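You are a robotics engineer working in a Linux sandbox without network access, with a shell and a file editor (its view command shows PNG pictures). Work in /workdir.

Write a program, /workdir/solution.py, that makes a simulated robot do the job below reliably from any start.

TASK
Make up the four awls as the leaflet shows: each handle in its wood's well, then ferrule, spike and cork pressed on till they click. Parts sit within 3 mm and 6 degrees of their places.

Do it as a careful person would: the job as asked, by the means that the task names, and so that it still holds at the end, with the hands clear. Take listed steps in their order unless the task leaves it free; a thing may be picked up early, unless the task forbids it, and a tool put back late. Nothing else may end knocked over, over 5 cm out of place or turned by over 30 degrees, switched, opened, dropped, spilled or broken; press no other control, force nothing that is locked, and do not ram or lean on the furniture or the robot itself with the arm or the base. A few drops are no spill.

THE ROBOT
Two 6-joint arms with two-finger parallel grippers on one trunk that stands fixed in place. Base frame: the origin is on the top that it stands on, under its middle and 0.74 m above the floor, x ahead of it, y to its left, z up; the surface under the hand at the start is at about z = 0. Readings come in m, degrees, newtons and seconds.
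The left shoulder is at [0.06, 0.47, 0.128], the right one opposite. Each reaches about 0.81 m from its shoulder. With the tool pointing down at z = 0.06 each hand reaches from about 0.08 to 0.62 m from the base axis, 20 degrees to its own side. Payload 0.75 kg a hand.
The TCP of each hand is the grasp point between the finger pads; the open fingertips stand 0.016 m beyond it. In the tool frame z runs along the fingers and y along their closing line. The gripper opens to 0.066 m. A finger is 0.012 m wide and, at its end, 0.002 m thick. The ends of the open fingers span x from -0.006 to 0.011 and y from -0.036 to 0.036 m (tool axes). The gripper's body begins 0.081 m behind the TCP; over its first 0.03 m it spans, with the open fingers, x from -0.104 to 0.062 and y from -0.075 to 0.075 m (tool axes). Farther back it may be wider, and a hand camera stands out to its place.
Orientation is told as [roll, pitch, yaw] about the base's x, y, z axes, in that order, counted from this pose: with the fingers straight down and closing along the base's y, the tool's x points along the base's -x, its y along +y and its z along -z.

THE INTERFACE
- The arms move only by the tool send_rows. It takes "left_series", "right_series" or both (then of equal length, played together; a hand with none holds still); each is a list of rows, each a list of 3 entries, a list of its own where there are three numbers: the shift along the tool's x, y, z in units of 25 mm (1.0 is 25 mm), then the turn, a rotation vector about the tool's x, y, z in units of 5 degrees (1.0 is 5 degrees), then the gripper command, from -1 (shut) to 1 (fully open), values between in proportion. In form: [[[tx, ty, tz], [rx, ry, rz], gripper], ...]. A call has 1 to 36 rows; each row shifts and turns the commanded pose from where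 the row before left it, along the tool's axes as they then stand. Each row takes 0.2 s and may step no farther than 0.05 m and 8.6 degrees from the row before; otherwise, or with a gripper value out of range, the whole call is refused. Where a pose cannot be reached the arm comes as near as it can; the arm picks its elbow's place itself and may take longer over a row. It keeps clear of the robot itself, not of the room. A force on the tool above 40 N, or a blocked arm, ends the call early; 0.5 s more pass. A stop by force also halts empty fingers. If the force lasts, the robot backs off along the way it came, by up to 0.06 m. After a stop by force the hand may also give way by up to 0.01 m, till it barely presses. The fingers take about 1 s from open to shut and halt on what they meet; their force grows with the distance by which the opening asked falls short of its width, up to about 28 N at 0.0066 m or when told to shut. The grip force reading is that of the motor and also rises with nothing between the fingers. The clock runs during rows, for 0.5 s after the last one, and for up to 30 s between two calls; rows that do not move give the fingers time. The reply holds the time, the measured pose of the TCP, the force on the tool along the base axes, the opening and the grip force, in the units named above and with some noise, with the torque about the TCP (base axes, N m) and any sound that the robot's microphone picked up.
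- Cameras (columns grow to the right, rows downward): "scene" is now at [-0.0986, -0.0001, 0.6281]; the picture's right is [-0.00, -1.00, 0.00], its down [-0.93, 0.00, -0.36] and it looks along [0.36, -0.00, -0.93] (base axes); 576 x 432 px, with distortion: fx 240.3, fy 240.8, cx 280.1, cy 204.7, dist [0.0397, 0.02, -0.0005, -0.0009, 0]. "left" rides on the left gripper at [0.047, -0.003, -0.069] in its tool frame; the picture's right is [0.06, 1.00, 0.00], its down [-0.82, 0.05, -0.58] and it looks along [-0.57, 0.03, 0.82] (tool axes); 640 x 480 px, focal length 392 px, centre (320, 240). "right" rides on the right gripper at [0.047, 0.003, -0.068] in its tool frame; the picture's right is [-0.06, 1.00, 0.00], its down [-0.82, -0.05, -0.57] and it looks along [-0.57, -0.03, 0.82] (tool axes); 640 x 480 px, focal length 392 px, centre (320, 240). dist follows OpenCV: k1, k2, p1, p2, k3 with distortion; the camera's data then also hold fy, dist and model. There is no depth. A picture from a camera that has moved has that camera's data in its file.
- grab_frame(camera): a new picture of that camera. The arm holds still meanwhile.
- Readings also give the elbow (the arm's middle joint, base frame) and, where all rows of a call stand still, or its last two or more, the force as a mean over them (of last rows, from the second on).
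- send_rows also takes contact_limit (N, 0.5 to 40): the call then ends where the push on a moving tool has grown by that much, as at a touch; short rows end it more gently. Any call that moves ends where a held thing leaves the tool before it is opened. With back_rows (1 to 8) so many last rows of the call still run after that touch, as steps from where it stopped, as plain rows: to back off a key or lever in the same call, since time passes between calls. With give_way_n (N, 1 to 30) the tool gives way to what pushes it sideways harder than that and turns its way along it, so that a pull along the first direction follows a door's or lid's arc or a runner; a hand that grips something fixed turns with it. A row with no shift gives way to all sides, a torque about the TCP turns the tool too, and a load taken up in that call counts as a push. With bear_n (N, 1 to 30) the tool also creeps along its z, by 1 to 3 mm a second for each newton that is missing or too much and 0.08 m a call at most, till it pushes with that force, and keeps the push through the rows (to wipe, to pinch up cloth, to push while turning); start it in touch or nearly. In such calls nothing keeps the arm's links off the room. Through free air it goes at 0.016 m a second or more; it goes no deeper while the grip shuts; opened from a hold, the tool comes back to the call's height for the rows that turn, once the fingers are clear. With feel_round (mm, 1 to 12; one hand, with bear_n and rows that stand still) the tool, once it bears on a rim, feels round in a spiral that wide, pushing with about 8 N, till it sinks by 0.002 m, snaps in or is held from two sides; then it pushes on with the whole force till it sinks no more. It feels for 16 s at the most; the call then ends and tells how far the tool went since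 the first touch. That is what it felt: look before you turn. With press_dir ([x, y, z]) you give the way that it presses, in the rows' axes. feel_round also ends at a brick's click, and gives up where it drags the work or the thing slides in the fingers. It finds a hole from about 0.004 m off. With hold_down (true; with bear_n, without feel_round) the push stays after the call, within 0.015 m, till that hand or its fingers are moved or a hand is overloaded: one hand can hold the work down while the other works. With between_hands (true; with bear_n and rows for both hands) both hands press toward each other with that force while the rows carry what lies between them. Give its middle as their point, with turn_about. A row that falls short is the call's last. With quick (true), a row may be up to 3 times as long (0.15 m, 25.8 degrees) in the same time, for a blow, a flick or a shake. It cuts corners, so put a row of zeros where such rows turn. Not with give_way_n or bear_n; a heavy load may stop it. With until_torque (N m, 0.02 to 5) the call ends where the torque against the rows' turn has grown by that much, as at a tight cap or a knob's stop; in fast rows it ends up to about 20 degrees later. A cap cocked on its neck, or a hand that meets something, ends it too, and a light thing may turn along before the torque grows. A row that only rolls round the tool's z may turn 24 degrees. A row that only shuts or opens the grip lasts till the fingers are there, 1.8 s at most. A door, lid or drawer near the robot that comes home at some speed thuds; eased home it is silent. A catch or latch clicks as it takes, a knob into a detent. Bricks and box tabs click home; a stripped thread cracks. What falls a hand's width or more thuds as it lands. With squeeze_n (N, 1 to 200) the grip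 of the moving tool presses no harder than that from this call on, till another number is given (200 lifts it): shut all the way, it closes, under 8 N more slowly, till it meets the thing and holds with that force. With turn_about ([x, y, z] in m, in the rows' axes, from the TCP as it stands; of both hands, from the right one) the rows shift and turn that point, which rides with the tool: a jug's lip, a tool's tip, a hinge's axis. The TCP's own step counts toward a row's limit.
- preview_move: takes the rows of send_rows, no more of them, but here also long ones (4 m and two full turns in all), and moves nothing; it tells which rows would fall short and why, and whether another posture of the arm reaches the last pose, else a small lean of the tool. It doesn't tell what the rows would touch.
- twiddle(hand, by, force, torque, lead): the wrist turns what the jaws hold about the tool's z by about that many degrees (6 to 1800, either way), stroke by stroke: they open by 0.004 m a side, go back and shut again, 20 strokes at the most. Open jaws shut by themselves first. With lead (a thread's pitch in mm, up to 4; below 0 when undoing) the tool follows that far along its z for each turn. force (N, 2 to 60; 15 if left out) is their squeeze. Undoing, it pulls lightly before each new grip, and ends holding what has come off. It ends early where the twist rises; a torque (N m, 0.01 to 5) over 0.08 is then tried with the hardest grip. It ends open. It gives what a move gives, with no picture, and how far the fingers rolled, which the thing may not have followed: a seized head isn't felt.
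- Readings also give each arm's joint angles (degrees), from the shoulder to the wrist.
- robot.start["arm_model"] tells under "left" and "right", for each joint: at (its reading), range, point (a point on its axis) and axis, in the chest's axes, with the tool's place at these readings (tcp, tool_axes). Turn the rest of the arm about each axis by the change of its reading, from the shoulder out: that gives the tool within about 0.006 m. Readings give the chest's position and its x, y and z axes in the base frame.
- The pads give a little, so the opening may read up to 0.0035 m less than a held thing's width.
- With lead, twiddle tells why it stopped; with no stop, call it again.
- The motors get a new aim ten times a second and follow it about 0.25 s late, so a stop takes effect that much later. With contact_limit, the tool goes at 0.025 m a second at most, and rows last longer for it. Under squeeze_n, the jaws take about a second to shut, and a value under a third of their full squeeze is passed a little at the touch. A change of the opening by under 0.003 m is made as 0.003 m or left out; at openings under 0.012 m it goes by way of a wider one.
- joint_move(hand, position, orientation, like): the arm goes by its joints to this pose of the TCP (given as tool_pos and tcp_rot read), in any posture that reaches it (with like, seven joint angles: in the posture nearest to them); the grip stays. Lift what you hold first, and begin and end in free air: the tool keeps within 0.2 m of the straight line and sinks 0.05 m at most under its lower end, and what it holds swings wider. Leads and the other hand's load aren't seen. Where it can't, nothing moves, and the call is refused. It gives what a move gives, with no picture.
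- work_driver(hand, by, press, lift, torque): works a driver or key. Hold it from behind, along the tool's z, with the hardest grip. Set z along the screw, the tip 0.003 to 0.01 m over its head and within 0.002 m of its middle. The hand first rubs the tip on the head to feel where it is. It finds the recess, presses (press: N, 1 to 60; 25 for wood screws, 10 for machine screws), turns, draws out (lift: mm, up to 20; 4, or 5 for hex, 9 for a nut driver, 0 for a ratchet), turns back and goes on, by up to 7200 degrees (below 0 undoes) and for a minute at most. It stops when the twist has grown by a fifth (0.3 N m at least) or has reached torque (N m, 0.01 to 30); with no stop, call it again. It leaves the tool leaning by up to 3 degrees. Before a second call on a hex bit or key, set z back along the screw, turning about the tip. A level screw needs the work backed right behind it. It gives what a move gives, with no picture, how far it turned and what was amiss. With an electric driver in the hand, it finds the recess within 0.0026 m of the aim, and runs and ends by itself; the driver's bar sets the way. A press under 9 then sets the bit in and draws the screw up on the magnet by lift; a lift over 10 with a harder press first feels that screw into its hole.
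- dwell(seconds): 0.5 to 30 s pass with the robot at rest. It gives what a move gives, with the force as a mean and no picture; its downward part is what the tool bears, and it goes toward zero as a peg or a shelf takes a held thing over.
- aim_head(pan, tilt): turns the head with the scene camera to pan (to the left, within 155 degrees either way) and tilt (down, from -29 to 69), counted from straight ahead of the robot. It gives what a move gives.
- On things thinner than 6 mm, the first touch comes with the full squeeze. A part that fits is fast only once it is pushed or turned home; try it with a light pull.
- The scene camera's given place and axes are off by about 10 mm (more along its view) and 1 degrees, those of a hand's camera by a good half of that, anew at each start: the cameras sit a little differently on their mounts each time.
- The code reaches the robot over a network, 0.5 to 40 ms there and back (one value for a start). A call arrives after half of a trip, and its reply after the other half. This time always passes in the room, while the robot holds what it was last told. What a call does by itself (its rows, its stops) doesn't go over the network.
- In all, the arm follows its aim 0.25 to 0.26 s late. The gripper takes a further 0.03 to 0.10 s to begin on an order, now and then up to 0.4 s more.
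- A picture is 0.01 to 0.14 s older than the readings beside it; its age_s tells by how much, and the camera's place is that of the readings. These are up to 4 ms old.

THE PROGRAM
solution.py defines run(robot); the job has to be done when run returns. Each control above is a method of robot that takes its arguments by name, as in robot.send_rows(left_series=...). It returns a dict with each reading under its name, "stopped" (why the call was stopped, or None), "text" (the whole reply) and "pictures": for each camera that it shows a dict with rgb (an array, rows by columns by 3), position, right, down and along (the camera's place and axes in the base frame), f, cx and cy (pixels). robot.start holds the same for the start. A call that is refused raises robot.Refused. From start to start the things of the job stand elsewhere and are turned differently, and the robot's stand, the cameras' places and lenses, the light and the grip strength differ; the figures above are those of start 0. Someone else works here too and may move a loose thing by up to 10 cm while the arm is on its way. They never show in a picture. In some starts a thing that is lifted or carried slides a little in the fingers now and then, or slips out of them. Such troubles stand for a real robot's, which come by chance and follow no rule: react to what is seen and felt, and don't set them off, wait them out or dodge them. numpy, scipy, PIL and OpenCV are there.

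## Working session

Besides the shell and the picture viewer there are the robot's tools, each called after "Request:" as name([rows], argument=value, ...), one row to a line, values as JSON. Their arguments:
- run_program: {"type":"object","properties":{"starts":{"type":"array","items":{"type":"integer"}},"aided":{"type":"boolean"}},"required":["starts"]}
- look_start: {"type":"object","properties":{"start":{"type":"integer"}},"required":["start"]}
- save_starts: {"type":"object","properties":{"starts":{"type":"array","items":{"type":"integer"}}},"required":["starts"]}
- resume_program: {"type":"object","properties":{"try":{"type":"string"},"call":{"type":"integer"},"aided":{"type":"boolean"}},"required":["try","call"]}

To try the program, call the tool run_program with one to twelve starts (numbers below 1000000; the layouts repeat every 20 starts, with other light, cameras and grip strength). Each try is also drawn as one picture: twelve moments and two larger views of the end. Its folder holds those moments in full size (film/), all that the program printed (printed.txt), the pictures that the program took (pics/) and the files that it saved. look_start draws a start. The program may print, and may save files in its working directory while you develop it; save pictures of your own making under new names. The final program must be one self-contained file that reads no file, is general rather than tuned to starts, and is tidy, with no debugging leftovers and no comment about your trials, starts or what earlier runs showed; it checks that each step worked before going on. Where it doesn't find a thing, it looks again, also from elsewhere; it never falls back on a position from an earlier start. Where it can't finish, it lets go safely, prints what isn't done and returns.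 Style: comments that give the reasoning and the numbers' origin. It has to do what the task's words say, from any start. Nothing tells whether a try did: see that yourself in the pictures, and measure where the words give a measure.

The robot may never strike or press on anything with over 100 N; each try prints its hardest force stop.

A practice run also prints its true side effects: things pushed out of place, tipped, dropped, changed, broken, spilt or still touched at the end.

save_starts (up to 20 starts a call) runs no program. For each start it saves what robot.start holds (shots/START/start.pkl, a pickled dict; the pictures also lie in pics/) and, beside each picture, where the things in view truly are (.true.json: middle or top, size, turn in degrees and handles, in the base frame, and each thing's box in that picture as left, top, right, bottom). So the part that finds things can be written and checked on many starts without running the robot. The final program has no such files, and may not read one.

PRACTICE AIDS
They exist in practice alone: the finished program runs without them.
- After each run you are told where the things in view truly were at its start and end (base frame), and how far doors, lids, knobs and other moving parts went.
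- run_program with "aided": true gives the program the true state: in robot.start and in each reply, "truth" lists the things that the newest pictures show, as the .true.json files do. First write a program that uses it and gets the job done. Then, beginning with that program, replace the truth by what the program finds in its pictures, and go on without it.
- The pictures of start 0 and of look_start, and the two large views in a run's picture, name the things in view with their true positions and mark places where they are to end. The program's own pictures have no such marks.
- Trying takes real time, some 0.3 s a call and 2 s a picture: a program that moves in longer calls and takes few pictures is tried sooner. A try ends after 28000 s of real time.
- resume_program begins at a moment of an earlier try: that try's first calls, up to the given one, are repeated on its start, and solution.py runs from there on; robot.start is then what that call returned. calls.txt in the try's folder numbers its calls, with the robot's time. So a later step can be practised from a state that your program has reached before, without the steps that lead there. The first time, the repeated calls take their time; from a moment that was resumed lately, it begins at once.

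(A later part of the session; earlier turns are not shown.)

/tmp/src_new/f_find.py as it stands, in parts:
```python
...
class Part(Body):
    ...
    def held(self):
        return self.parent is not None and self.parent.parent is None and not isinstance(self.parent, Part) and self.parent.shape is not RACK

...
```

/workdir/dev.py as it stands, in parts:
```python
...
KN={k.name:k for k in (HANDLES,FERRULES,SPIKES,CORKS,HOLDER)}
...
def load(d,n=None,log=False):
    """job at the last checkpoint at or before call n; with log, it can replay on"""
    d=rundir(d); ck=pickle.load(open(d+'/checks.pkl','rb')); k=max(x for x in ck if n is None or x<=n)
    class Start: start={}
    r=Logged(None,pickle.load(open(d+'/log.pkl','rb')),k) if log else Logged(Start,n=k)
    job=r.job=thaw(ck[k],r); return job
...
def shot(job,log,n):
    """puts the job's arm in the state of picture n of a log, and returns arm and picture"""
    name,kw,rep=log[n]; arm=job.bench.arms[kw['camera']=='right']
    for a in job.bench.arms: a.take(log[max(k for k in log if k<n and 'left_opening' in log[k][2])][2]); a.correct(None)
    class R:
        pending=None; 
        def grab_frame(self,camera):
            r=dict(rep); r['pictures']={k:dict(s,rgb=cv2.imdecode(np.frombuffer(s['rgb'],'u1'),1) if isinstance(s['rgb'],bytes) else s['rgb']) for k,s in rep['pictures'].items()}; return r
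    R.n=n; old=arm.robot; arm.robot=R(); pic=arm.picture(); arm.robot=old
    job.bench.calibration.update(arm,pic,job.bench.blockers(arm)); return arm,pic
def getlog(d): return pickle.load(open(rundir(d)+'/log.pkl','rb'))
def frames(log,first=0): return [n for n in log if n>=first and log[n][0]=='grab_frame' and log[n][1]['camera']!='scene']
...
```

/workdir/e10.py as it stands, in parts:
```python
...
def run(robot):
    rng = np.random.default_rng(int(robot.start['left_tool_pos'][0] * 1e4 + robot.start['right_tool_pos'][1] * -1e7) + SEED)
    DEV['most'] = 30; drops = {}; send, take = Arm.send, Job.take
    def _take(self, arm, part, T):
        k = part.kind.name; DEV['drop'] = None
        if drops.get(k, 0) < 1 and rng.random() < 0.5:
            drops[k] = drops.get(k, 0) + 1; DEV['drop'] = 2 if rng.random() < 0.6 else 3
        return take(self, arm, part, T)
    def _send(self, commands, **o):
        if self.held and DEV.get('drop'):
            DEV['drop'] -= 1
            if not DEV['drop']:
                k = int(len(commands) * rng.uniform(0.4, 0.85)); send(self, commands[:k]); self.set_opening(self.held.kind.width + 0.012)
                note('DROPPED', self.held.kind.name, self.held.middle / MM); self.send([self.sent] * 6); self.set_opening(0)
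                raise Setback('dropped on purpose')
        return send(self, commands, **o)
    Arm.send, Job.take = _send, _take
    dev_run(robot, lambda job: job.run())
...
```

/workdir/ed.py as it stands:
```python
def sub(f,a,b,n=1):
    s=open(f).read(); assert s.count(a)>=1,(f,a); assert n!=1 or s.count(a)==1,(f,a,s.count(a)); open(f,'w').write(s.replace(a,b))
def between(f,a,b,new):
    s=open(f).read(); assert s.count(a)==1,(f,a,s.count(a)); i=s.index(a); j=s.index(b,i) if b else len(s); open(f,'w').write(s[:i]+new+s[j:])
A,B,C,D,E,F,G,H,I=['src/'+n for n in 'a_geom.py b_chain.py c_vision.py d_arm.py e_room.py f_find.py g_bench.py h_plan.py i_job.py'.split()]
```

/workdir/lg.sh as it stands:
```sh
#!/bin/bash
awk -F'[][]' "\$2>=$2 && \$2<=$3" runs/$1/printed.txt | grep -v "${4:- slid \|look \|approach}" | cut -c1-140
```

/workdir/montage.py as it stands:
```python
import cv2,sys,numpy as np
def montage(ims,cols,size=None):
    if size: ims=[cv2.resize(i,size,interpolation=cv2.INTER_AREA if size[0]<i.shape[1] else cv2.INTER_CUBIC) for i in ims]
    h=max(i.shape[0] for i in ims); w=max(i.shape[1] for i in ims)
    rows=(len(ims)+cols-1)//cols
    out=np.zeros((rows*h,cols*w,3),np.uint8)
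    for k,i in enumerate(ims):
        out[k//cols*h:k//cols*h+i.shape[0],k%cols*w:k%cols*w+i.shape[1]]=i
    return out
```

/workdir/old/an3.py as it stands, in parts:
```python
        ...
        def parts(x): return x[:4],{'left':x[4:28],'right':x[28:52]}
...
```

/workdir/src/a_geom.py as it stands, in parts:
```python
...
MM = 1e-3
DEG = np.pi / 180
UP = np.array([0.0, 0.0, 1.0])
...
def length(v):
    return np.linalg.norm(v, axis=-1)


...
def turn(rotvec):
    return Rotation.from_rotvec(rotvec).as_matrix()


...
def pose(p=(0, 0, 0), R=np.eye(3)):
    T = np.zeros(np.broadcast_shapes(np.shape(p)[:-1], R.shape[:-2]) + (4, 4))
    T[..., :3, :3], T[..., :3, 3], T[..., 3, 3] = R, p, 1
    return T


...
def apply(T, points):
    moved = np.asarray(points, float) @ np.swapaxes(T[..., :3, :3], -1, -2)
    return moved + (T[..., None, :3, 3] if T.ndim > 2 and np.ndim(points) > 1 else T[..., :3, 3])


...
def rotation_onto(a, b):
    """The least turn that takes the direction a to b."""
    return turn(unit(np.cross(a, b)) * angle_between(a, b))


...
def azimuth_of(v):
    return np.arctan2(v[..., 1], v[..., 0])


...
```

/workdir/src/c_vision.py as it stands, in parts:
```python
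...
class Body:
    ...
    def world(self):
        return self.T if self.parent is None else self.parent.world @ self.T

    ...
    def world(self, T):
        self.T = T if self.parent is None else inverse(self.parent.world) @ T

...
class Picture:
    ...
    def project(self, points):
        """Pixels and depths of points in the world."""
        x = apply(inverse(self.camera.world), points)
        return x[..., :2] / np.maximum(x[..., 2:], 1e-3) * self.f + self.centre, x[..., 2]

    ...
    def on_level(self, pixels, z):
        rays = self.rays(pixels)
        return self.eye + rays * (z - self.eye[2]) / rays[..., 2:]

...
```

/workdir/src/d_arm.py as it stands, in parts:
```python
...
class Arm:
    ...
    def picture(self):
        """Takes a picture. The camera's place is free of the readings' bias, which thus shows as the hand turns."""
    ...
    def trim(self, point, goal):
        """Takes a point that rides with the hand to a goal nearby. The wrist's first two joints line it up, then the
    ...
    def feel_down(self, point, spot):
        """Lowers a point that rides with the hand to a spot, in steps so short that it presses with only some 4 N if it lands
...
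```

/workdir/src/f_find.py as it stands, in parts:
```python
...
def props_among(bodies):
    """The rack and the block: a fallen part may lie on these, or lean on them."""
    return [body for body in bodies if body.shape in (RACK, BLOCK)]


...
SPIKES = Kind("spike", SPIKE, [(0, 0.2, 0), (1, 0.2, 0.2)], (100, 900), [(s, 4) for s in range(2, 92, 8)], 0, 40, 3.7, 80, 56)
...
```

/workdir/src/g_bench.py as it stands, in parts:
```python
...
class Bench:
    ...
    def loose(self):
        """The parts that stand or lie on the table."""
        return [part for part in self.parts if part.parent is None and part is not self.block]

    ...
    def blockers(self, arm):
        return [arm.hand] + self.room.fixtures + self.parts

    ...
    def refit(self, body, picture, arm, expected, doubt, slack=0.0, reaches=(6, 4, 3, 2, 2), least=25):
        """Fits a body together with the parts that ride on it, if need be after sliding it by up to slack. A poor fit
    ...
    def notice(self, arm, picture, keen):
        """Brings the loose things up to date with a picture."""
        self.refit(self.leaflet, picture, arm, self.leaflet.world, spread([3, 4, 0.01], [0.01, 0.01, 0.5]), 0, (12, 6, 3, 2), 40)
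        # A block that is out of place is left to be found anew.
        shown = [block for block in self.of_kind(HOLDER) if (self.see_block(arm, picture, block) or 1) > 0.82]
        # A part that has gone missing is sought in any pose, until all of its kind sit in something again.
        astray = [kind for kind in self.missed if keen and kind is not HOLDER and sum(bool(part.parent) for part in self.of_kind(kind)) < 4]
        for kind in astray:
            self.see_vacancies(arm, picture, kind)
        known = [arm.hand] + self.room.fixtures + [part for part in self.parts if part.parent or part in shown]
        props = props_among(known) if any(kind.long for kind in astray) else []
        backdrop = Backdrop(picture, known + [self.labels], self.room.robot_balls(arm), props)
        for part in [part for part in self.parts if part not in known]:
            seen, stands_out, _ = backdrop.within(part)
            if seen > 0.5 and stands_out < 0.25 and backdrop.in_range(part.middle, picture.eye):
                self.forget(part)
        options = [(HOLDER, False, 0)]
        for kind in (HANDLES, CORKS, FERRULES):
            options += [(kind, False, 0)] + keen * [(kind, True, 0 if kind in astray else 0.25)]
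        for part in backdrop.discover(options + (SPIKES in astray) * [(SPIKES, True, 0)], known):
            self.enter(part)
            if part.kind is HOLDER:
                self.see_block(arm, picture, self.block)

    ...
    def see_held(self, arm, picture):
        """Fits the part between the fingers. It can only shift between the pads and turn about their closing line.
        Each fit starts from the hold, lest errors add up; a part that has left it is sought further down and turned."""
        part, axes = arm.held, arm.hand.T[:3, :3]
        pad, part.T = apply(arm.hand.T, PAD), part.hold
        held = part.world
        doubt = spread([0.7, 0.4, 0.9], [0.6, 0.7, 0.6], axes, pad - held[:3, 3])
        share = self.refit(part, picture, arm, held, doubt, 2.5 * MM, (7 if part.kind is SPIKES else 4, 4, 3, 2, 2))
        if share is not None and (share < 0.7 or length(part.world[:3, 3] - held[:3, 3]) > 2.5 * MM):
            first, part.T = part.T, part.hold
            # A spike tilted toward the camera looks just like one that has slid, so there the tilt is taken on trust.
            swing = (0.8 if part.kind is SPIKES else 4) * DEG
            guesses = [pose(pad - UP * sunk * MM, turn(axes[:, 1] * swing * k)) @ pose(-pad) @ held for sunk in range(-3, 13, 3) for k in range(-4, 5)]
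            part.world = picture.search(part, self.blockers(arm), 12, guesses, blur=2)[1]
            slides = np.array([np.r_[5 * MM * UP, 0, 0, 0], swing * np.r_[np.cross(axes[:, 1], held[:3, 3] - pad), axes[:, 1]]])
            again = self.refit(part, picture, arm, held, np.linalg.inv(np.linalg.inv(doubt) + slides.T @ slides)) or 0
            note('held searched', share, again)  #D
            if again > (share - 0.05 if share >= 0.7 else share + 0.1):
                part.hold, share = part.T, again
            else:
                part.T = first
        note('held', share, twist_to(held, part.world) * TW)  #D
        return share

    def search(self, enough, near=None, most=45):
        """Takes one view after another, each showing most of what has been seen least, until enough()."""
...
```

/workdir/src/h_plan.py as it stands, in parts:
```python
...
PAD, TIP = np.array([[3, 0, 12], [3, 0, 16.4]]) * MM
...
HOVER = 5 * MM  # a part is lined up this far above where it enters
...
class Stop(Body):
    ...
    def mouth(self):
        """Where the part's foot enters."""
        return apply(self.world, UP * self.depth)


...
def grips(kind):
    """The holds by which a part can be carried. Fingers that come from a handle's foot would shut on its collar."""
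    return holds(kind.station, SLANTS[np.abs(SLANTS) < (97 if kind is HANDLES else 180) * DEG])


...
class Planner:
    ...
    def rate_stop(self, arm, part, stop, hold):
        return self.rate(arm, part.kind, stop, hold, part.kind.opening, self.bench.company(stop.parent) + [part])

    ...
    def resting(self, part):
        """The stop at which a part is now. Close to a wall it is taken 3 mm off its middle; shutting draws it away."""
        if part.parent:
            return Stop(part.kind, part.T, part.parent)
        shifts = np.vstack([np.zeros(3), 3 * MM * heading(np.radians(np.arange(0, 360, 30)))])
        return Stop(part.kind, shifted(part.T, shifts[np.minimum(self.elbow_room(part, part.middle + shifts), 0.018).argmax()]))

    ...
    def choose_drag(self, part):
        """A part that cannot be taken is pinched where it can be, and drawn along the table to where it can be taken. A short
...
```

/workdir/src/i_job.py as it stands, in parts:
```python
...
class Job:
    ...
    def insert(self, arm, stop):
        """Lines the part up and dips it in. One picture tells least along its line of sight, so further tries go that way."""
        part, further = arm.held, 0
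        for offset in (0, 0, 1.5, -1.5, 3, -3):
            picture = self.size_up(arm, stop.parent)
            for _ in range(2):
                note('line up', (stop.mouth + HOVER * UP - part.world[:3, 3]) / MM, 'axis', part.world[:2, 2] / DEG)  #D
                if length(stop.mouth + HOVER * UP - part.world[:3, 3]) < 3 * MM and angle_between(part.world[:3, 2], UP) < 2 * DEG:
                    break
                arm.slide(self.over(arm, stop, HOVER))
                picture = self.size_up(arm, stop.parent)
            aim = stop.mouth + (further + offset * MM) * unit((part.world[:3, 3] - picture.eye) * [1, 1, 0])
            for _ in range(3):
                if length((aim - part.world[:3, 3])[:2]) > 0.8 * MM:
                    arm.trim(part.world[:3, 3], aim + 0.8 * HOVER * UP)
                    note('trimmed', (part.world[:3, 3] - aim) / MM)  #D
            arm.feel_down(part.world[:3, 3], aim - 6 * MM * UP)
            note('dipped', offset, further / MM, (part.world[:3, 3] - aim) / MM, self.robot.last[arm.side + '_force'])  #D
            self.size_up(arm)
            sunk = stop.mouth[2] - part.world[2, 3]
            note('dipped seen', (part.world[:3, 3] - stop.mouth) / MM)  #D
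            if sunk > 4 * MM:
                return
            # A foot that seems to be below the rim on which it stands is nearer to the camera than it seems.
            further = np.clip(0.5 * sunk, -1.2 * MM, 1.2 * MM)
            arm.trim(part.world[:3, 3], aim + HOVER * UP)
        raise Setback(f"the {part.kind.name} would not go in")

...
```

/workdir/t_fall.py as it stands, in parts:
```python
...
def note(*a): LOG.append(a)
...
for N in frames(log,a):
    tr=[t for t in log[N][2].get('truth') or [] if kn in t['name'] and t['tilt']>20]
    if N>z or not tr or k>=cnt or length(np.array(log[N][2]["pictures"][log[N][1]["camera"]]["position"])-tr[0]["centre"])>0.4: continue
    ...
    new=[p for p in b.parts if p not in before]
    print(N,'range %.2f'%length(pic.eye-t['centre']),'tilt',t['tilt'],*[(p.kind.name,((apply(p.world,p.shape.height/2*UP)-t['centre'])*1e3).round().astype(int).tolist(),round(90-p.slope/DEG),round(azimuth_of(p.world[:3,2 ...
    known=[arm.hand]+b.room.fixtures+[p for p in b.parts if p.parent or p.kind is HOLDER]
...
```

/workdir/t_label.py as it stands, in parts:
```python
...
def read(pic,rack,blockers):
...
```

```bash
cd /workdir && cat > /tmp/x.py <<'E'
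from ed import *
between(G,'''            # A spike tilted toward the camera looks just like one that has slid''','''            again = self.refit(part, picture, arm, held, np.linalg.inv(np''','''            # A spike tilted toward the camera looks just like one that has slid along itself, so there the tilt is taken on trust.
            swing, down = (0.8 * DEG, -held[:3, 2]) if part.kind is SPIKES else (4 * DEG, -UP)
            guesses = [pose(pad + down * sunk * MM, turn(axes[:, 1] * swing * k)) @ pose(-pad) @ held for sunk in range(-3, 13, 3) for k in range(-4, 5)]
            part.world = picture.search(part, self.blockers(arm), 12, guesses, blur=2)[1]
            slides = np.array([np.r_[5 * MM * down, 0, 0, 0], swing * np.r_[np.cross(axes[:, 1], held[:3, 3] - pad), axes[:, 1]]])
''')
sub(I,'''            arm.feel_down(part.world[:3, 3], aim - 6 * MM * UP)
''','''            # A spike that seems to have slid may have swung instead, and then its foot is that much higher than it seems.
            pad = apply(arm.hand.T, PAD)
            proof = 4 * MM + (part.kind is SPIKES) * np.clip(length(pad - part.world[:3, 3]) - SPIKES.station - 1 * MM, 0, 12 * MM)
            arm.feel_down(part.world[:3, 3], aim - (proof + 2 * MM) * UP)
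''')
between(I,'''            sunk = stop.mouth[2] - part.world[2, 3]
''','''            arm.trim(part.world[:3, 3], aim + HOVER * UP)''','''            foot, pad = part.world[:3, 3], apply(arm.hand.T, PAD)
            sunk = stop.mouth[2] - foot[2]
            note('dipped seen', (foot - stop.mouth) / MM, proof / MM)  #D
            if sunk > proof:
                return
            # A foot that seems to be below the rim on which it stands is nearer to the camera than it seems.
            further = np.clip(0.5 * sunk, -1.2 * MM, 1.2 * MM)
            if part.kind is SPIKES and abs(sunk) > 3 * MM:
                true_foot = picture.on_level(picture.project(foot)[0], stop.mouth[2])
                part.world = pose(true_foot, rotation_onto(pad - foot, pad - true_foot)) @ pose(-foot) @ part.world
                part.hold, further = part.T, 0
''')
sub(I,"            note('dipped seen', (part.world[:3, 3] - stop.mouth) / MM)  #D\n","",0) if "note('dipped seen', (part.world[:3, 3] - stop.mouth) / MM)" in open(I).read() else None
E
./py /tmp/x.py; sed -n '/def insert/,/def lower/p' src/i_job.py; sed -n '60,102p' src/a_geom.py
```

```text
    def insert(self, arm, stop):
        """Lines the part up and dips it in. One picture tells least along its line of sight, so further tries go that way."""
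        part, further = arm.held, 0
        for offset in (0, 0, 1.5, -1.5, 3, -3):
            picture = self.size_up(arm, stop.parent)
            for _ in range(2):
                note('line up', (stop.mouth + HOVER * UP - part.world[:3, 3]) / MM, 'axis', part.world[:2, 2] / DEG)  #D
                if length(stop.mouth + HOVER * UP - part.world[:3, 3]) < 3 * MM and angle_between(part.world[:3, 2], UP) < 2 * DEG:
                    break
                arm.slide(self.over(arm, stop, HOVER))
                picture = self.size_up(arm, stop.parent)
            aim = stop.mouth + (further + offset * MM) * unit((part.world[:3, 3] - picture.eye) * [1, 1, 0])
            for _ in range(3):
                if length((aim - part.world[:3, 3])[:2]) > 0.8 * MM:
                    arm.trim(part.world[:3, 3], aim + 0.8 * HOVER * UP)
                    note('trimmed', (part.world[:3, 3] - aim) / MM)  #D
            # A spike that seems to have slid may have swung instead, and then its foot is that much higher than it seems.
            pad = apply(arm.hand.T, PAD)
            proof = 4 * MM + (part.kind is SPIKES) * np.clip(length(pad - part.world[:3, 3]) - SPIKES.station - 1 * MM, 0, 12 * MM)
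            arm.feel_down(part.world[:3, 3], aim - (proof + 2 * MM) * UP)
            note('dipped', offset, further / MM, (part.world[:3, 3] - aim) / MM, self.robot.last[arm.side + '_force'])  #D
            self.size_up(arm)
            foot, pad = part.world[:3, 3], apply(arm.hand.T, PAD)
            sunk = stop.mouth[2] - foot[2]
            note('dipped seen', (foot - stop.mouth) / MM, proof / MM)  #D
            if sunk > proof:
                return
            # A foot that seems to be below the rim on which it stands is nearer to the camera than it seems.
            further = np.clip(0.5 * sunk, -1.2 * MM, 1.2 * MM)
            if part.kind is SPIKES and abs(sunk) > 3 * MM:
                true_foot = picture.on_level(picture.project(foot)[0], stop.mouth[2])
                part.world = pose(true_foot, rotation_onto(pad - foot, pad - true_foot)) @ pose(-foot) @ part.world
                part.hold, further = part.T, 0
            arm.trim(part.world[:3, 3], aim + HOVER * UP)
        raise Setback(f"the {part.kind.name} would not go in")

    def lower(self, arm, stop):
    return moved + (T[..., None, :3, 3] if T.ndim > 2 and np.ndim(points) > 1 else T[..., :3, 3])


def shifted(T, d):
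    return pose(T[..., :3, 3] + d, T[..., :3, :3])


def nudged(T, twist):
    """T shifted by twist[:3] and turned about its own origin by twist[3:]."""
    return pose(T[:3, 3] + twist[:3], turn(twist[3:]) @ T[:3, :3])


def twist_to(A, B):
    """The twist with nudged(A, twist) == B."""
    return np.r_[B[:3, 3] - A[:3, 3], Rotation.from_matrix(B[:3, :3] @ A[:3, :3].T).as_rotvec()]


def angle_between(a, b):
    return np.arctan2(length(np.cross(a, b)), np.sum(a * b, -1))


def rotation_onto(a, b):
    """The least turn that takes the direction a to b."""
    return turn(unit(np.cross(a, b)) * angle_between(a, b))


def nearest_rotation(M):
    u, _, vt = np.linalg.svd(M)
    return u @ vt


def heading(azimuth):
    return about(Z, azimuth)[..., 0]


def azimuth_of(v):
    return np.arctan2(v[..., 1], v[..., 0])


def attitude(azimuth, lean):
    """Tool axes with a level closing line. The camera looks toward the azimuth; a positive lean
    swings the fingers that way too, so that the camera hangs under the hand."""
    return about(Z, azimuth) @ about(Y, np.pi - np.asarray(lean))
```

```bash
cd /workdir && cat > /tmp/a.py <<'E'
from dev import *
import dev
for run,n,kn in (('040_start27',699,'spike'),('040_start19',392,'handle')):
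    job=load(run,n); b=job.bench; pl=job.planner; pl.failed=[]
    ps=[p for p in b.loose() if p.kind is KN[kn]]
    print(run,[(p.middle*1e3,azimuth_of(p.T[:3,2])/DEG,p.slope/DEG) for p in ps], 'others',[(p.kind.name,(p.middle*1e3).round()) for p in b.loose() if p not in ps and length(p.middle-ps[0].middle)<0.12])
    for p in ps:
        print(' grips',[np.isfinite(pl.rate_stop(a,p,pl.resting(p),grips(p.kind))[0]).sum() for a in b.arms])
    part=ps[0]
    for q in ps[1:]: b.parts.remove(q)
    print(' grips',[np.isfinite(pl.rate_stop(a,part,pl.resting(part),grips(part.kind))[0]).sum() for a in b.arms])
    try: pl.choose_drag(part)
    except Setback as e: print(e)
E
./py /tmp/a.py | cut -c1-260
```

```text
040_start27 [(array([180.16, 219.47,   2.46]), np.float64(137.17753368285668), 0.0), (array([179.56, 221.99,   2.46]), np.float64(140.41088776302925), 0.0)] others []
 grips [np.int64(0), np.int64(0)]
 grips [np.int64(0), np.int64(0)]
 grips [np.int64(8), np.int64(0)]
[697] drag left 0.97 [ 0.13 -0.12 -0.98] [-20.00  34.64   0.00]Traceback (most recent call last):
  File "/tmp/a.py", line 6, in <module>
    print(run,[(p.middle*1e3,azimuth_of(p.T[:3,2])/DEG,p.slope/DEG) for p in ps], 'others',[(p.kind.name,(p.middle*1e3).round()) for p in b.loose() if p not in ps and length(p.middle-ps[0].middle)<0.12])
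                                                                                                                                                                                       ~~^^^
IndexError: list index out of range
```

```bash
cd /workdir && ./lg.sh 040_start19 94 400 'slid \|look \|costs' | grep -i 'handle\|search' | grep -v 'approach\|see handle\|grip handle' | cut -c1-150 | tail -22; sed -i "s/for run,n,kn in .*/for run,n,kn in (('040_start19',396,'handle'),):/" /tmp/a.py; ./py /tmp/a.py | cut -c1-260
```

```text
[103] TRUTH unmodelled padauk handle [178.0 432.0  15.0] 98
[144] plan handle [352.0 256.4  42.7] left 0.00 0 to [263.8 184.9]
[172] plan handle [141.7  57.6  42.7] left 0.38 15 to [263.2  -7.1]
[175] vacancy handle [263.4  56.9  52.8] 0
[200] plan handle [105.9 132.0  42.7] left 0.52 -20 to [263.6 120.9]
[203] vacancy handle [263.4  56.9  52.8] 0
[276] vacancy handle [263.4  56.9  52.8] 0.35
[303] vacancy handle [263.4  56.9  52.8] 0
[336] vacancy handle [263.4  56.9  52.8] 0.26
[362] vacancy handle [263.4  56.9  52.8] 0
[385] vacancy handle [263.4  56.9  52.8] 0
[392] new handle PADAUK [174.2 434.0  14.6] -10.00 [  0.9   0.8   1.0 207.0   0.9]
[392] plan handle [174.2 434.0  14.6] left inf -95 to [263.4  56.9]
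[392] SETBACK the handle was out of reach
[394] plan handle [174.2 434.0  14.6] left inf -95 to [263.4  56.9]
[394] SETBACK the handle was out of reach
[396] plan handle [174.2 434.0  14.6] left inf -95 to [263.4  56.9]
[396] SETBACK the handle was out of reach
[398] plan handle [174.2 434.0  14.6] left inf -95 to [263.4  56.9]
[398] SETBACK the handle was out of reach
[400] plan handle [174.2 434.0  14.6] left inf -95 to [263.4  56.9]
[400] SETBACK the handle was out of reach
040_start19 [(array([174.25, 433.97,  14.61]), np.float64(96.49686831170543), -10.000000000000002)] others []
 grips [np.int64(0), np.int64(0)]
 grips [np.int64(0), np.int64(0)]
the handle was out of reach
```

```bash
cd /workdir && cat > /tmp/x.py <<'E'
from ed import *
sub(G,"props = props_among(known) if any(kind.long for kind in astray) else []","props = props_among(known) if astray else []")
E
./py /tmp/x.py; sed -i "s/ and t\['tilt'\]>20\]/ and (t['tilt']>20 or kn=='ferrule' and 0.03<t['centre'][2]<0.045)]/; s/,\[np.round(l\[1:\],1).tolist() for l in LOG if l\[0\]=='lengthwise'\]\[-3:\])/)/" t_fall.py; (./py t_fall.py 040_start23 ferrule 262 700 12 v/m.png > /tmp/o1 2>&1 & ./py t_fall.py 040_start33 handle 130 400 12 v/m2.png > /tmp/o2 2>&1; wait; cat /tmp/o1 /tmp/o2 | cut -c1-170); python -c "
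import cv2,numpy as np
a=cv2.imread('v/m.png');b=cv2.imread('v/m2.png');cv2.imwrite('v/m.png',cv2.resize(np.vstack([a,b]),None,fx=0.75,fy=0.75,interpolation=cv2.INTER_AREA))"
```

```text
267 range 0.27 tilt 0
270 range 0.29 tilt 0
273 range 0.33 tilt 0
276 range 0.30 tilt 0
287 range 0.34 tilt 0
295 range 0.30 tilt 0
298 range 0.28 tilt 0
310 range 0.17 tilt 0
312 range 0.12 tilt 0
317 range 0.14 tilt 0
320 range 0.23 tilt 0
322 range 0.20 tilt 0
t18
134 range 0.34 tilt 74
137 range 0.32 tilt 74
144 range 0.34 tilt 74
152 range 0.33 tilt 74
163 range 0.37 tilt 74
175 range 0.32 tilt 74
178 range 0.31 tilt 74 ('handle', [-1, -4, -3], 100, -64, 31.0, [0.93, 0.76, 0.76, 78.0, 0.62])
180 range 0.27 tilt 74
186 range 0.29 tilt 74
189 range 0.29 tilt 74
191 range 0.25 tilt 74
197 range 0.24 tilt 74
t27
```

View /workdir/v/m.png

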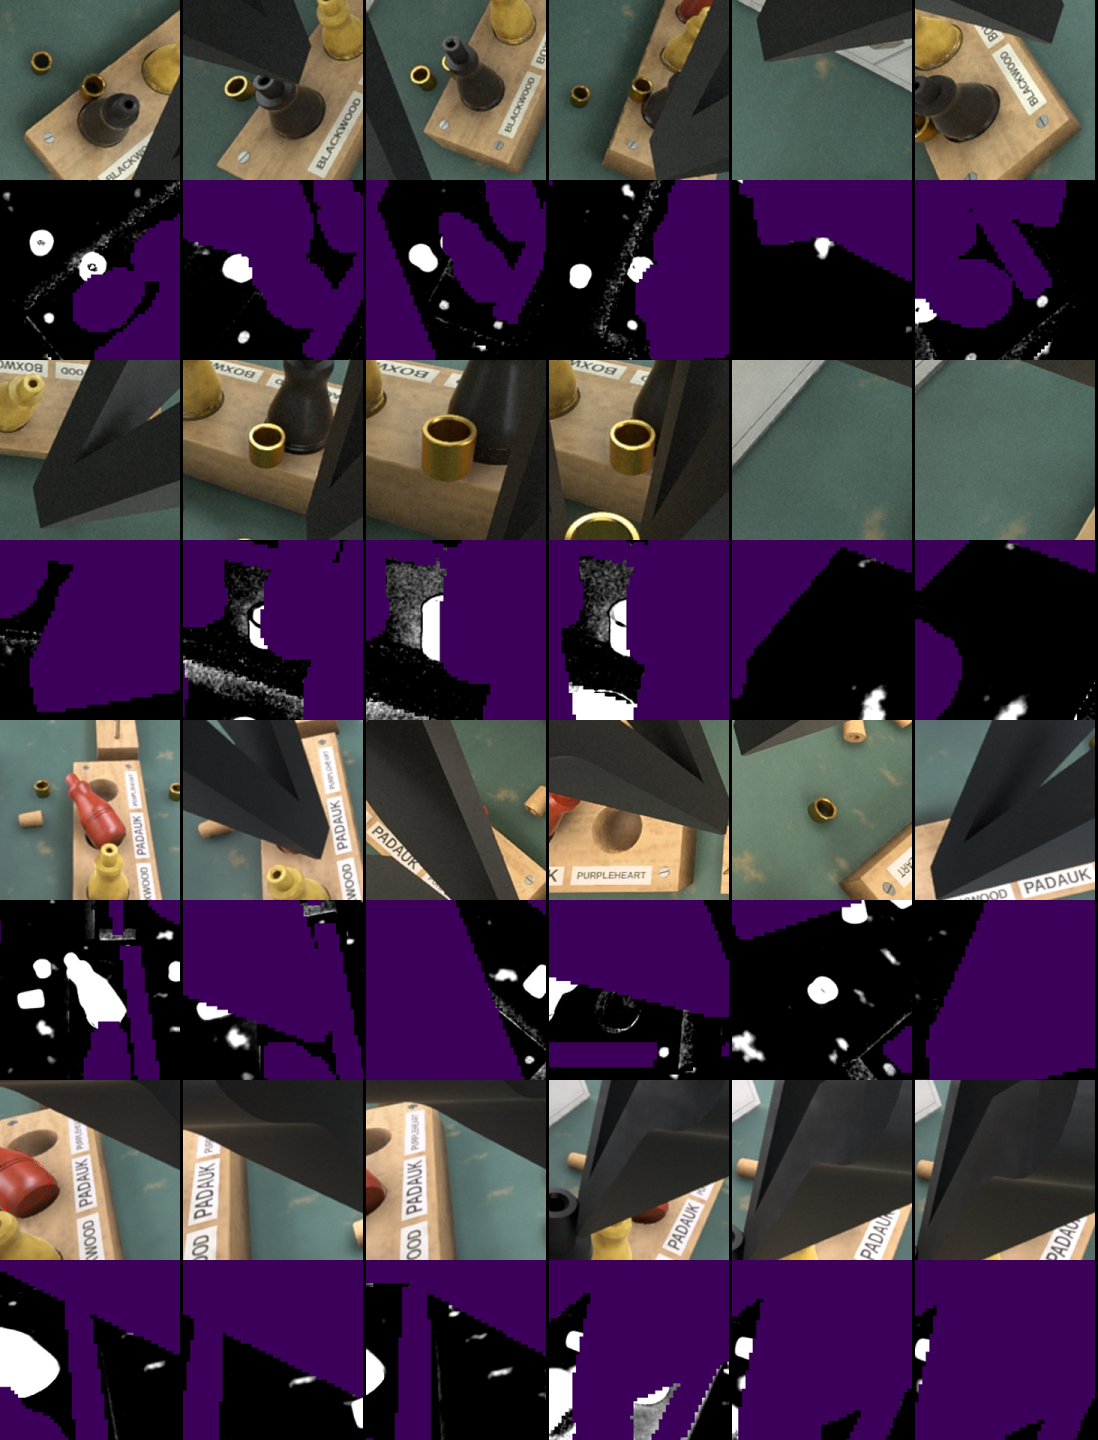

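```bash
cd /workdir && X='slid \|look \|costs\|approach\|trim\|vacancy\|press plan'; ./lg.sh 040_start18 296 335 "$X" | cut -c1-120 | grep -v '\] base\|\] held\|felt' | head -36; echo; ./lg.sh 040_start34 322 352 "$X" | cut -c1-120 | grep  'press\|SETB\|!!\|dipped'; echo; ./lg.sh 040_start27 466 520 "$X" | cut -c1-130 | grep  'press\|SETB\|!!\|dipped\|wedged\|straighten\|base'; echo; ./lg.sh 040_start21 190 199 | cut -c1-150
```

```text
[298] new ferrule None [ 325.6 -217.1    8.4] 0.00 [ 0.8  0.8  0.7 79.0  0.5]
[298] see ferrule 0.90
[300] see ferrule 0.96
[307] press 3 [ 0.1 -0.0 -0.1] [-1.2, 1.6, 9.7] 0.01 False
[308] press 6 [ 0.1 -0.0 -0.2] [0.3, -0.6, 14.2] 0.01 False
[309] press 9 [ 0.1  0.1 -0.3] [1.5, -3.4, 18.5] 0.01 False
[310] press 12 [-0.1  0.3 -0.3] [-0.2, -0.3, 17.4] 0.01 False
[311] press 15 [-0.1  0.4 -0.3] [-0.7, 0.2, 21.0] 0.01 False
[312] press 18 [-0.2  0.5 -0.4] [4.1, -4.2, 27.0] 0.01 False
[313] press 21 [-0.3  0.6 -0.3] [3.9, -5.1, 29.9] 0.01 False
[314] press 24 [-0.4  0.7 -0.4] [1.1, -0.9, 31.1] 0.01 False
[315] press 27 [-0.1  0.4 -0.5] [4.4, -4.4, 38.7] 0.01 False
[316] !! stopped in row 4 (left hand): the force on the tool passed its limit at 40 N (the readings are from after the s
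[320] see ferrule 0.89
[320] SETBACK the ferrule did not click
[326] see ferrule 0.83
[328] see ferrule 0.93
[333] press 3 [-0.4  0.4 -0.3] [-0.7, 1.5, 6.3] 0.01 False
[334] press 6 [-0.1  0.2 -0.4] [4.6, -5.4, 16.8] 0.01 False
[335] press 9 [-0.4  0.6 -0.4] [3.3, -4.5, 17.7] 0.01 False

[326] press 3 [ 0.2  0.1 -0.2] [-1.0, -1.8, 9.3] 0.01 False
[327] press 6 [ 0.2  0.2 -0.3] [4.0, 4.2, 17.7] 0.01 False
[328] press 9 [-0.2 -0.4 -0.2] [1.0, 1.4, 16.0] 0.01 False
[329] press 12 [-0.2 -0.3 -0.3] [1.3, 2.6, 18.3] 0.01 False
[330] press 15 [-0.2 -0.3 -0.3] [3.7, 4.1, 24.1] 0.01 False
[331] press 18 [-0.3 -0.4 -0.4] [1.2, 0.9, 24.1] 0.01 False
[332] press 21 [-0.3 -0.5 -0.5] [2.6, 4.1, 30.0] 0.01 False
[333] press 24 [-0.5 -0.7 -0.5] [1.7, 3.0, 30.0] 0.01 False
[334] press 27 [-0.2 -0.4 -0.6] [4.4, 5.2, 37.3] 0.01 False
[335] press 30 [-0.4 -0.4 -0.7] [1.8, 2.8, 37.8] 0.01 False
[340] SETBACK the ferrule did not click

[466] dipped seen [ 0.6  0.2 -7.8]
[473] wedged? 0.65 0.83 [ -1.0 -98.9 -24.1] [-0.5  3.9]
[473] SETBACK an awl did not stand upright
[479] base 0.85 part 0.97 [ 0.0  0.0 66.0] [ 0.2 -0.2]
[481] base 0.90 part 0.94 [ 0.1  0.1 66.0] [ 0.1 -0.1]
[485] straighten 15.40 [0.1 0.3]
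[489] base 0.83 part 0.98 [-0.1  0.1 66.0] [ 0.4 -0.0]
[492] base 0.85 part 0.94 [-0.1  0.1 66.0] [ 0.5 -0.1]
[494] base 0.83 part 0.95 [-0.2  0.1 66.0] [ 0.5 -0.1]
[500] press 3 [-0.4 -0.6 -0.2] [0.8, 1.6, 10.7] 0.01 False
[501] press 6 [-0.4 -0.5 -0.3] [2.7, 6.5, 17.0] 0.01 False
[502] press 9 [-0.8 -1.3 -0.5] [-0.7, -1.8, 14.5] 0.01 False
[503] press 12 [-0.5 -0.9 -0.5] [-2.4, -6.4, 14.7] 0.01 False
[504] press 15 [-0.7 -1.1 -0.6] [-0.6, 0.0, 20.7] 0.01 False
[505] press 18 [-0.5 -0.0 -0.7] [-2.7, -4.3, 22.6] 0.01 False
[506] press 21 [-0.6 -0.1 -0.8] [1.4, 3.4, 29.6] 0.01 False
[507] press 24 [-0.6 -0.4 -0.9] [-1.0, 0.6, 31.5] 0.01 False
[508] press 27 [-0.6 -0.5 -0.9] [-0.2, 0.9, 32.9] 0.01 False
[509] press 30 [-0.6 -0.9 -0.9] [-1.8, -2.5, 33.2] 0.01 False
[514] base 0.87 part 0.96 [-0.1  0.2 66.0] [ 0.4 -0.1]
[514] SETBACK the ferrule did not click

[190] felt [ 0.4 -0.5  6.3] [1.8, -3.4, 2.1]
[191] felt [ 0.2 -0.6  6.3] [-3.0, 3.7, -1.2]
[195] see handle 0.96
[195] costs [4.3] 1
[195] plan handle [220.9 516.9  14.6] left 4.25 -55 to [363.6 124.6]
[197] SETBACK a pose was out of reach
[199] costs [5.4] 1
[199] plan handle [220.9 516.9  14.6] left 5.38 65 to [363.6 124.6]
```

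```bash
cd /workdir && X='slid \|look \|costs\|approach\|trim\|vacancy\|press plan'; ./lg.sh 040_start18 255 350 "$X" | cut -c1-120 | grep  'plan\|SETB\|!!\|dipped\|lowered\|new ferr\|DROP\|stop\|see ferr' ; ./lg.sh 040_start18 335 346 "$X" | grep press | cut -c1-100;  echo; ./lg.sh 040_start34 275 365 "$X" | cut -c1-120 | grep  'plan\|SETB\|!!\|dipped\|lowered\|new ferr\|DROP\|stop\|see ferr';./lg.sh 040_start34 341 365 "$X" | grep press | cut -c1-100; echo; ./lg.sh 040_start27 440 540 "$X" | cut -c1-130 | grep  'plan\|SETB\|!!\|dipped\|lowered\|new ferr\|DROP\|stop\|felt'; ./lg.sh 040_start27 515 540 "$X" | grep press | cut -c1-100; grep -n '\[19[67]\]' runs/040_start21/printed.txt | cut -c1-200;  sed -n '196,198p' runs/040_start21/calls.txt | cut -c1-300
```

```text
[260] DROPPED ferrule [396.4 367.2  55.0]
[262] SETBACK dropped on purpose
[269] new ferrule None [434.8 363.8   7.0] 90.00 [ 1.0  1.0  1.0 89.0  0.8]
[269] plan ferrule [434.8 363.8   7.0] left 0.00 0 to [369.1  87.0]
[272] see ferrule 0.87
[274] see ferrule 0.92
[279] stop True [369.1  87.0  76.0] [-0.0 -0.0  1.0] 0.00 q [-50.0  41.1  60.4  -3.3  78.7  -3.2]
[286] dipped 0 0.00 [-0.2  0.4 -5.9] [0.3, -1.4, 0.5]
[287] dipped seen [-0.0  0.1 -5.4]
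[288] lowered [-0.5  0.1  5.9] [2.2, -3.0, 0.4]
[295] see ferrule 0.97
[298] new ferrule None [ 325.6 -217.1    8.4] 0.00 [ 0.8  0.8  0.7 79.0  0.5]
[298] see ferrule 0.90
[300] see ferrule 0.96
[316] !! stopped in row 4 (left hand): the force on the tool passed its limit at 40 N (the readings are from after the s
[320] see ferrule 0.89
[320] SETBACK the ferrule did not click
[326] see ferrule 0.83
[328] see ferrule 0.93
[342] !! stopped in row 4 (left hand): the force on the tool passed its limit at 40 N (the readings are from after the s
[346] see ferrule 0.89
[346] plan ferrule [329.4 288.0   7.0] left 0.03 5 to [368.9  23.3]
[349] see ferrule 0.91
[335] press 9 [-0.4  0.6 -0.4] [3.3, -4.5, 17.7] 0.01 False
[336] press 12 [-0.5  0.6 -0.4] [1.1, -0.9, 18.0] 0.01 False
[337] press 15 [-0.5  0.6 -0.5] [3.4, -2.7, 22.7] 0.01 False
[338] press 18 [-0.6  0.6 -0.5] [0.0, 0.8, 22.1] 0.01 False
[339] press 21 [-0.4  0.4 -0.6] [3.6, -3.6, 31.4] 0.01 False
[340] press 24 [-0.6  0.4 -0.7] [2.7, -3.6, 31.4] 0.01 False
[341] press 27 [-0.6  0.6 -0.8] [0.5, -1.2, 33.2] 0.01 False

[275] stop True [370.4  18.1  76.0] [-0.0  0.0  1.0] 0.09 q [-56.2  45.5  53.9   3.5  72.0  -4.8]
[277] DROPPED ferrule [230.0  65.8 118.4]
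[279] SETBACK dropped on purpose
[286] new ferrule None [247.4  42.1   7.0] 90.00 [ 1.0  1.0  0.9 95.0  0.8]
[286] plan ferrule [247.4  42.1   7.0] right 0.00 0 to [ 369.4 -110.2]
[290] see ferrule 0.90
[292] see ferrule 0.93
[298] stop True [ 369.4 -110.2   75.8] [ 0.0 -0.0  1.0] 0.00 q [50.5 37.3 67.5 -0.6 73.0 -2.1]
[306] dipped 0 0.00 [ 0.3 -0.8 -6.3] [2.7, 3.9, 1.3]
[307] dipped seen [ 0.2 -0.9 -6.6]
[308] lowered [-0.4 -0.2  3.0] [-2.4, -2.7, -1.6]
[315] see ferrule 0.95
[318] see ferrule 0.98
[320] see ferrule 0.99
[340] see ferrule 0.99
[340] SETBACK the ferrule did not click
[346] see ferrule 0.92
[348] see ferrule 0.93
[363] !! stopped in row 4 (right hand): the force on the tool passed its limit at 40 N (the readings are from after the 
[354] press 3 [-0.5 -0.8 -0.4] [-1.6, -1.1, 10.0] 0.01 False
[355] press 6 [-0.7 -0.7 -0.5] [2.7, 4.3, 16.3] 0.01 False
[356] press 9 [-0.5 -0.7 -0.5] [1.5, 1.0, 17.1] 0.01 False
[357] press 12 [-0.6 -0.7 -0.6] [0.7, 0.2, 18.3] 0.01 False
[358] press 15 [-0.5 -0.5 -0.6] [3.6, 3.5, 24.3] 0.01 False
[359] press 18 [-0.3 -0.5 -0.8] [1.3, 2.1, 27.9] 0.01 False
[360] press 21 [-0.3 -0.6 -0.8] [3.2, 2.7, 31.1] 0.01 False
[361] press 24 [-0.5 -0.6 -0.9] [1.4, 1.7, 31.5] 0.01 False
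[362] press 27 [-0.5 -0.6 -0.9] [1.2, 2.1, 35.7] 0.01 False

[440] felt [ 0.4 -1.2  5.9] [-1.4, 1.1, -1.6]
[443] plan ferrule [237.5 -62.5   8.4] right 4.94 65 to [264.0  44.8]
[455] stop True [264.0  44.8  76.0] [-0.0 -0.0  1.0] 4.13 q [  49.6   39.3   88.9   90.1   50.8 -124.0]
[464] felt [-0.3 -0.3  4.8] [0.7, -1.7, -0.1]
[465] felt [ 0.3 -0.1 -1.9] [0.5, 1.0, -0.7]
[465] dipped 0 0.00 [ 0.3 -0.1 -7.9] [0.5, 1.0, -0.7]
[466] dipped seen [ 0.6  0.2 -7.8]
[467] felt [-0.1 -0.5  7.7] [0.4, 1.1, -0.4]
[468] felt [0.6 0.2 7.5] [1.0, 1.2, 0.3]
[469] felt [0.2 0.4 7.4] [-1.9, -1.4, 1.0]
[473] SETBACK an awl did not stand upright
[497] felt [-0.0  0.3  5.0] [4.6, 7.0, 4.7]
[498] felt [0.1 0.2 4.8] [0.1, 0.7, 3.2]
[499] felt [0.4 0.9 4.9] [2.1, 5.3, 6.4]
[514] SETBACK the ferrule did not click
[525] felt [ 0.4 -0.5  5.5] [2.6, -5.5, 2.8]
[526] felt [ 0.1 -0.5  5.4] [0.8, -2.0, 4.1]
[527] felt [-0.3 -0.7  5.5] [1.4, -1.9, 3.5]
[537] !! stopped in row 4 (left hand): the force on the tool passed its limit at 40 N (the readings are from after the stop); the 
[528] press 3 [-0.0  0.5 -0.2] [0.5, -2.6, 12.3] 0.01 False
[529] press 6 [-0.5  0.5 -0.2] [-0.5, 2.4, 9.9] 0.01 False
[530] press 9 [-0.5  0.7 -0.3] [1.1, -1.5, 16.8] 0.01 False
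[531] press 12 [-0.1  0.7 -0.4] [0.7, 0.6, 19.7] 0.01 False
[532] press 15 [-0.3  0.7 -0.5] [-0.9, 1.7, 20.1] 0.01 False
[533] press 18 [ 0.1 -0.0 -0.5] [2.9, -2.4, 29.5] 0.01 False
[534] press 21 [-0.2  0.7 -0.6] [2.6, -4.6, 31.2] 0.01 False
[535] press 24 [-0.2  0.7 -0.7] [1.5, -0.8, 34.0] 0.01 False
[536] press 27 [ 0.0  0.4 -0.8] [1.2, -0.8, 36.3] 0.01 False
173:[197] SETBACK a pose was out of reach
196 364.1 s send_rows
197 366.3 s send_rows
198 367.2 s send_rows
```

```bash
cd /workdir && cat > /tmp/a.py <<'E'
from dev import *
ims=[]
for run,ns,near in (('040_start18',(257,274,295,346),None),('040_start34',(292,315,340),None),('040_start27',(481,514),None),('040_start21',(290,300,310),None)):
    log=getlog(run); print(run)
    for n in ns:
        n=max(k for k in frames(log) if k<=n)
        side=log[n][1]['camera']; last=log[max(k for k in log if k<n and 'left_opening' in log[k][2])][2]
        p=np.array(last[side+'_tool_pos'])
        ts=sorted([t for t in log[n][2].get('truth') or [] if 'ferrule' in t['name']],key=lambda t:length(np.array(t['centre'])-p))
        for t in ts[:1]:
            print(n,{k:v for k,v in t.items() if k not in('name',)})
            s=log[n][2]['pictures'][side]; im=cv2.imdecode(np.frombuffer(s['rgb'],'u1'),1)[:,:,::-1]; l,tp,r,b=t['box']; c=((l+r)//2,(tp+b)//2); h=int(max(r-l,b-tp)*0.65)
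            im=cv2.resize(cv2.getRectSubPix(np.ascontiguousarray(im),(2*h,2*h),c),(300,300),interpolation=cv2.INTER_CUBIC)[::-1,::-1].copy(); cv2.putText(im,'%s %d'%(run[-2:],n),(5,20),0,0.6,(0,0,255),2); ims.append(im)
cv2.imwrite('v/m.png',montage(ims,4))
E
./py /tmp/a.py | cut -c1-220
```

```text
040_start18
253 {'centre': [0.404, 0.361, 0.007], 'size': [0.016, 0.016, 0.014], 'yaw': -83.0, 'tilt': 0, 'foot_top_z': [0.0, 0.014]}Traceback (most recent call last):
  File "/tmp/a.py", line 12, in <module>
    s=log[n][2]['pictures'][side]; im=cv2.imdecode(np.frombuffer(s['rgb'],'u1'),1)[:,:,::-1]; l,tp,r,b=t['box']; c=((l+r)//2,(tp+b)//2); h=int(max(r-l,b-tp)*0.65)
                                                                                                       ~^^^^^^^
KeyError: 'box'
```

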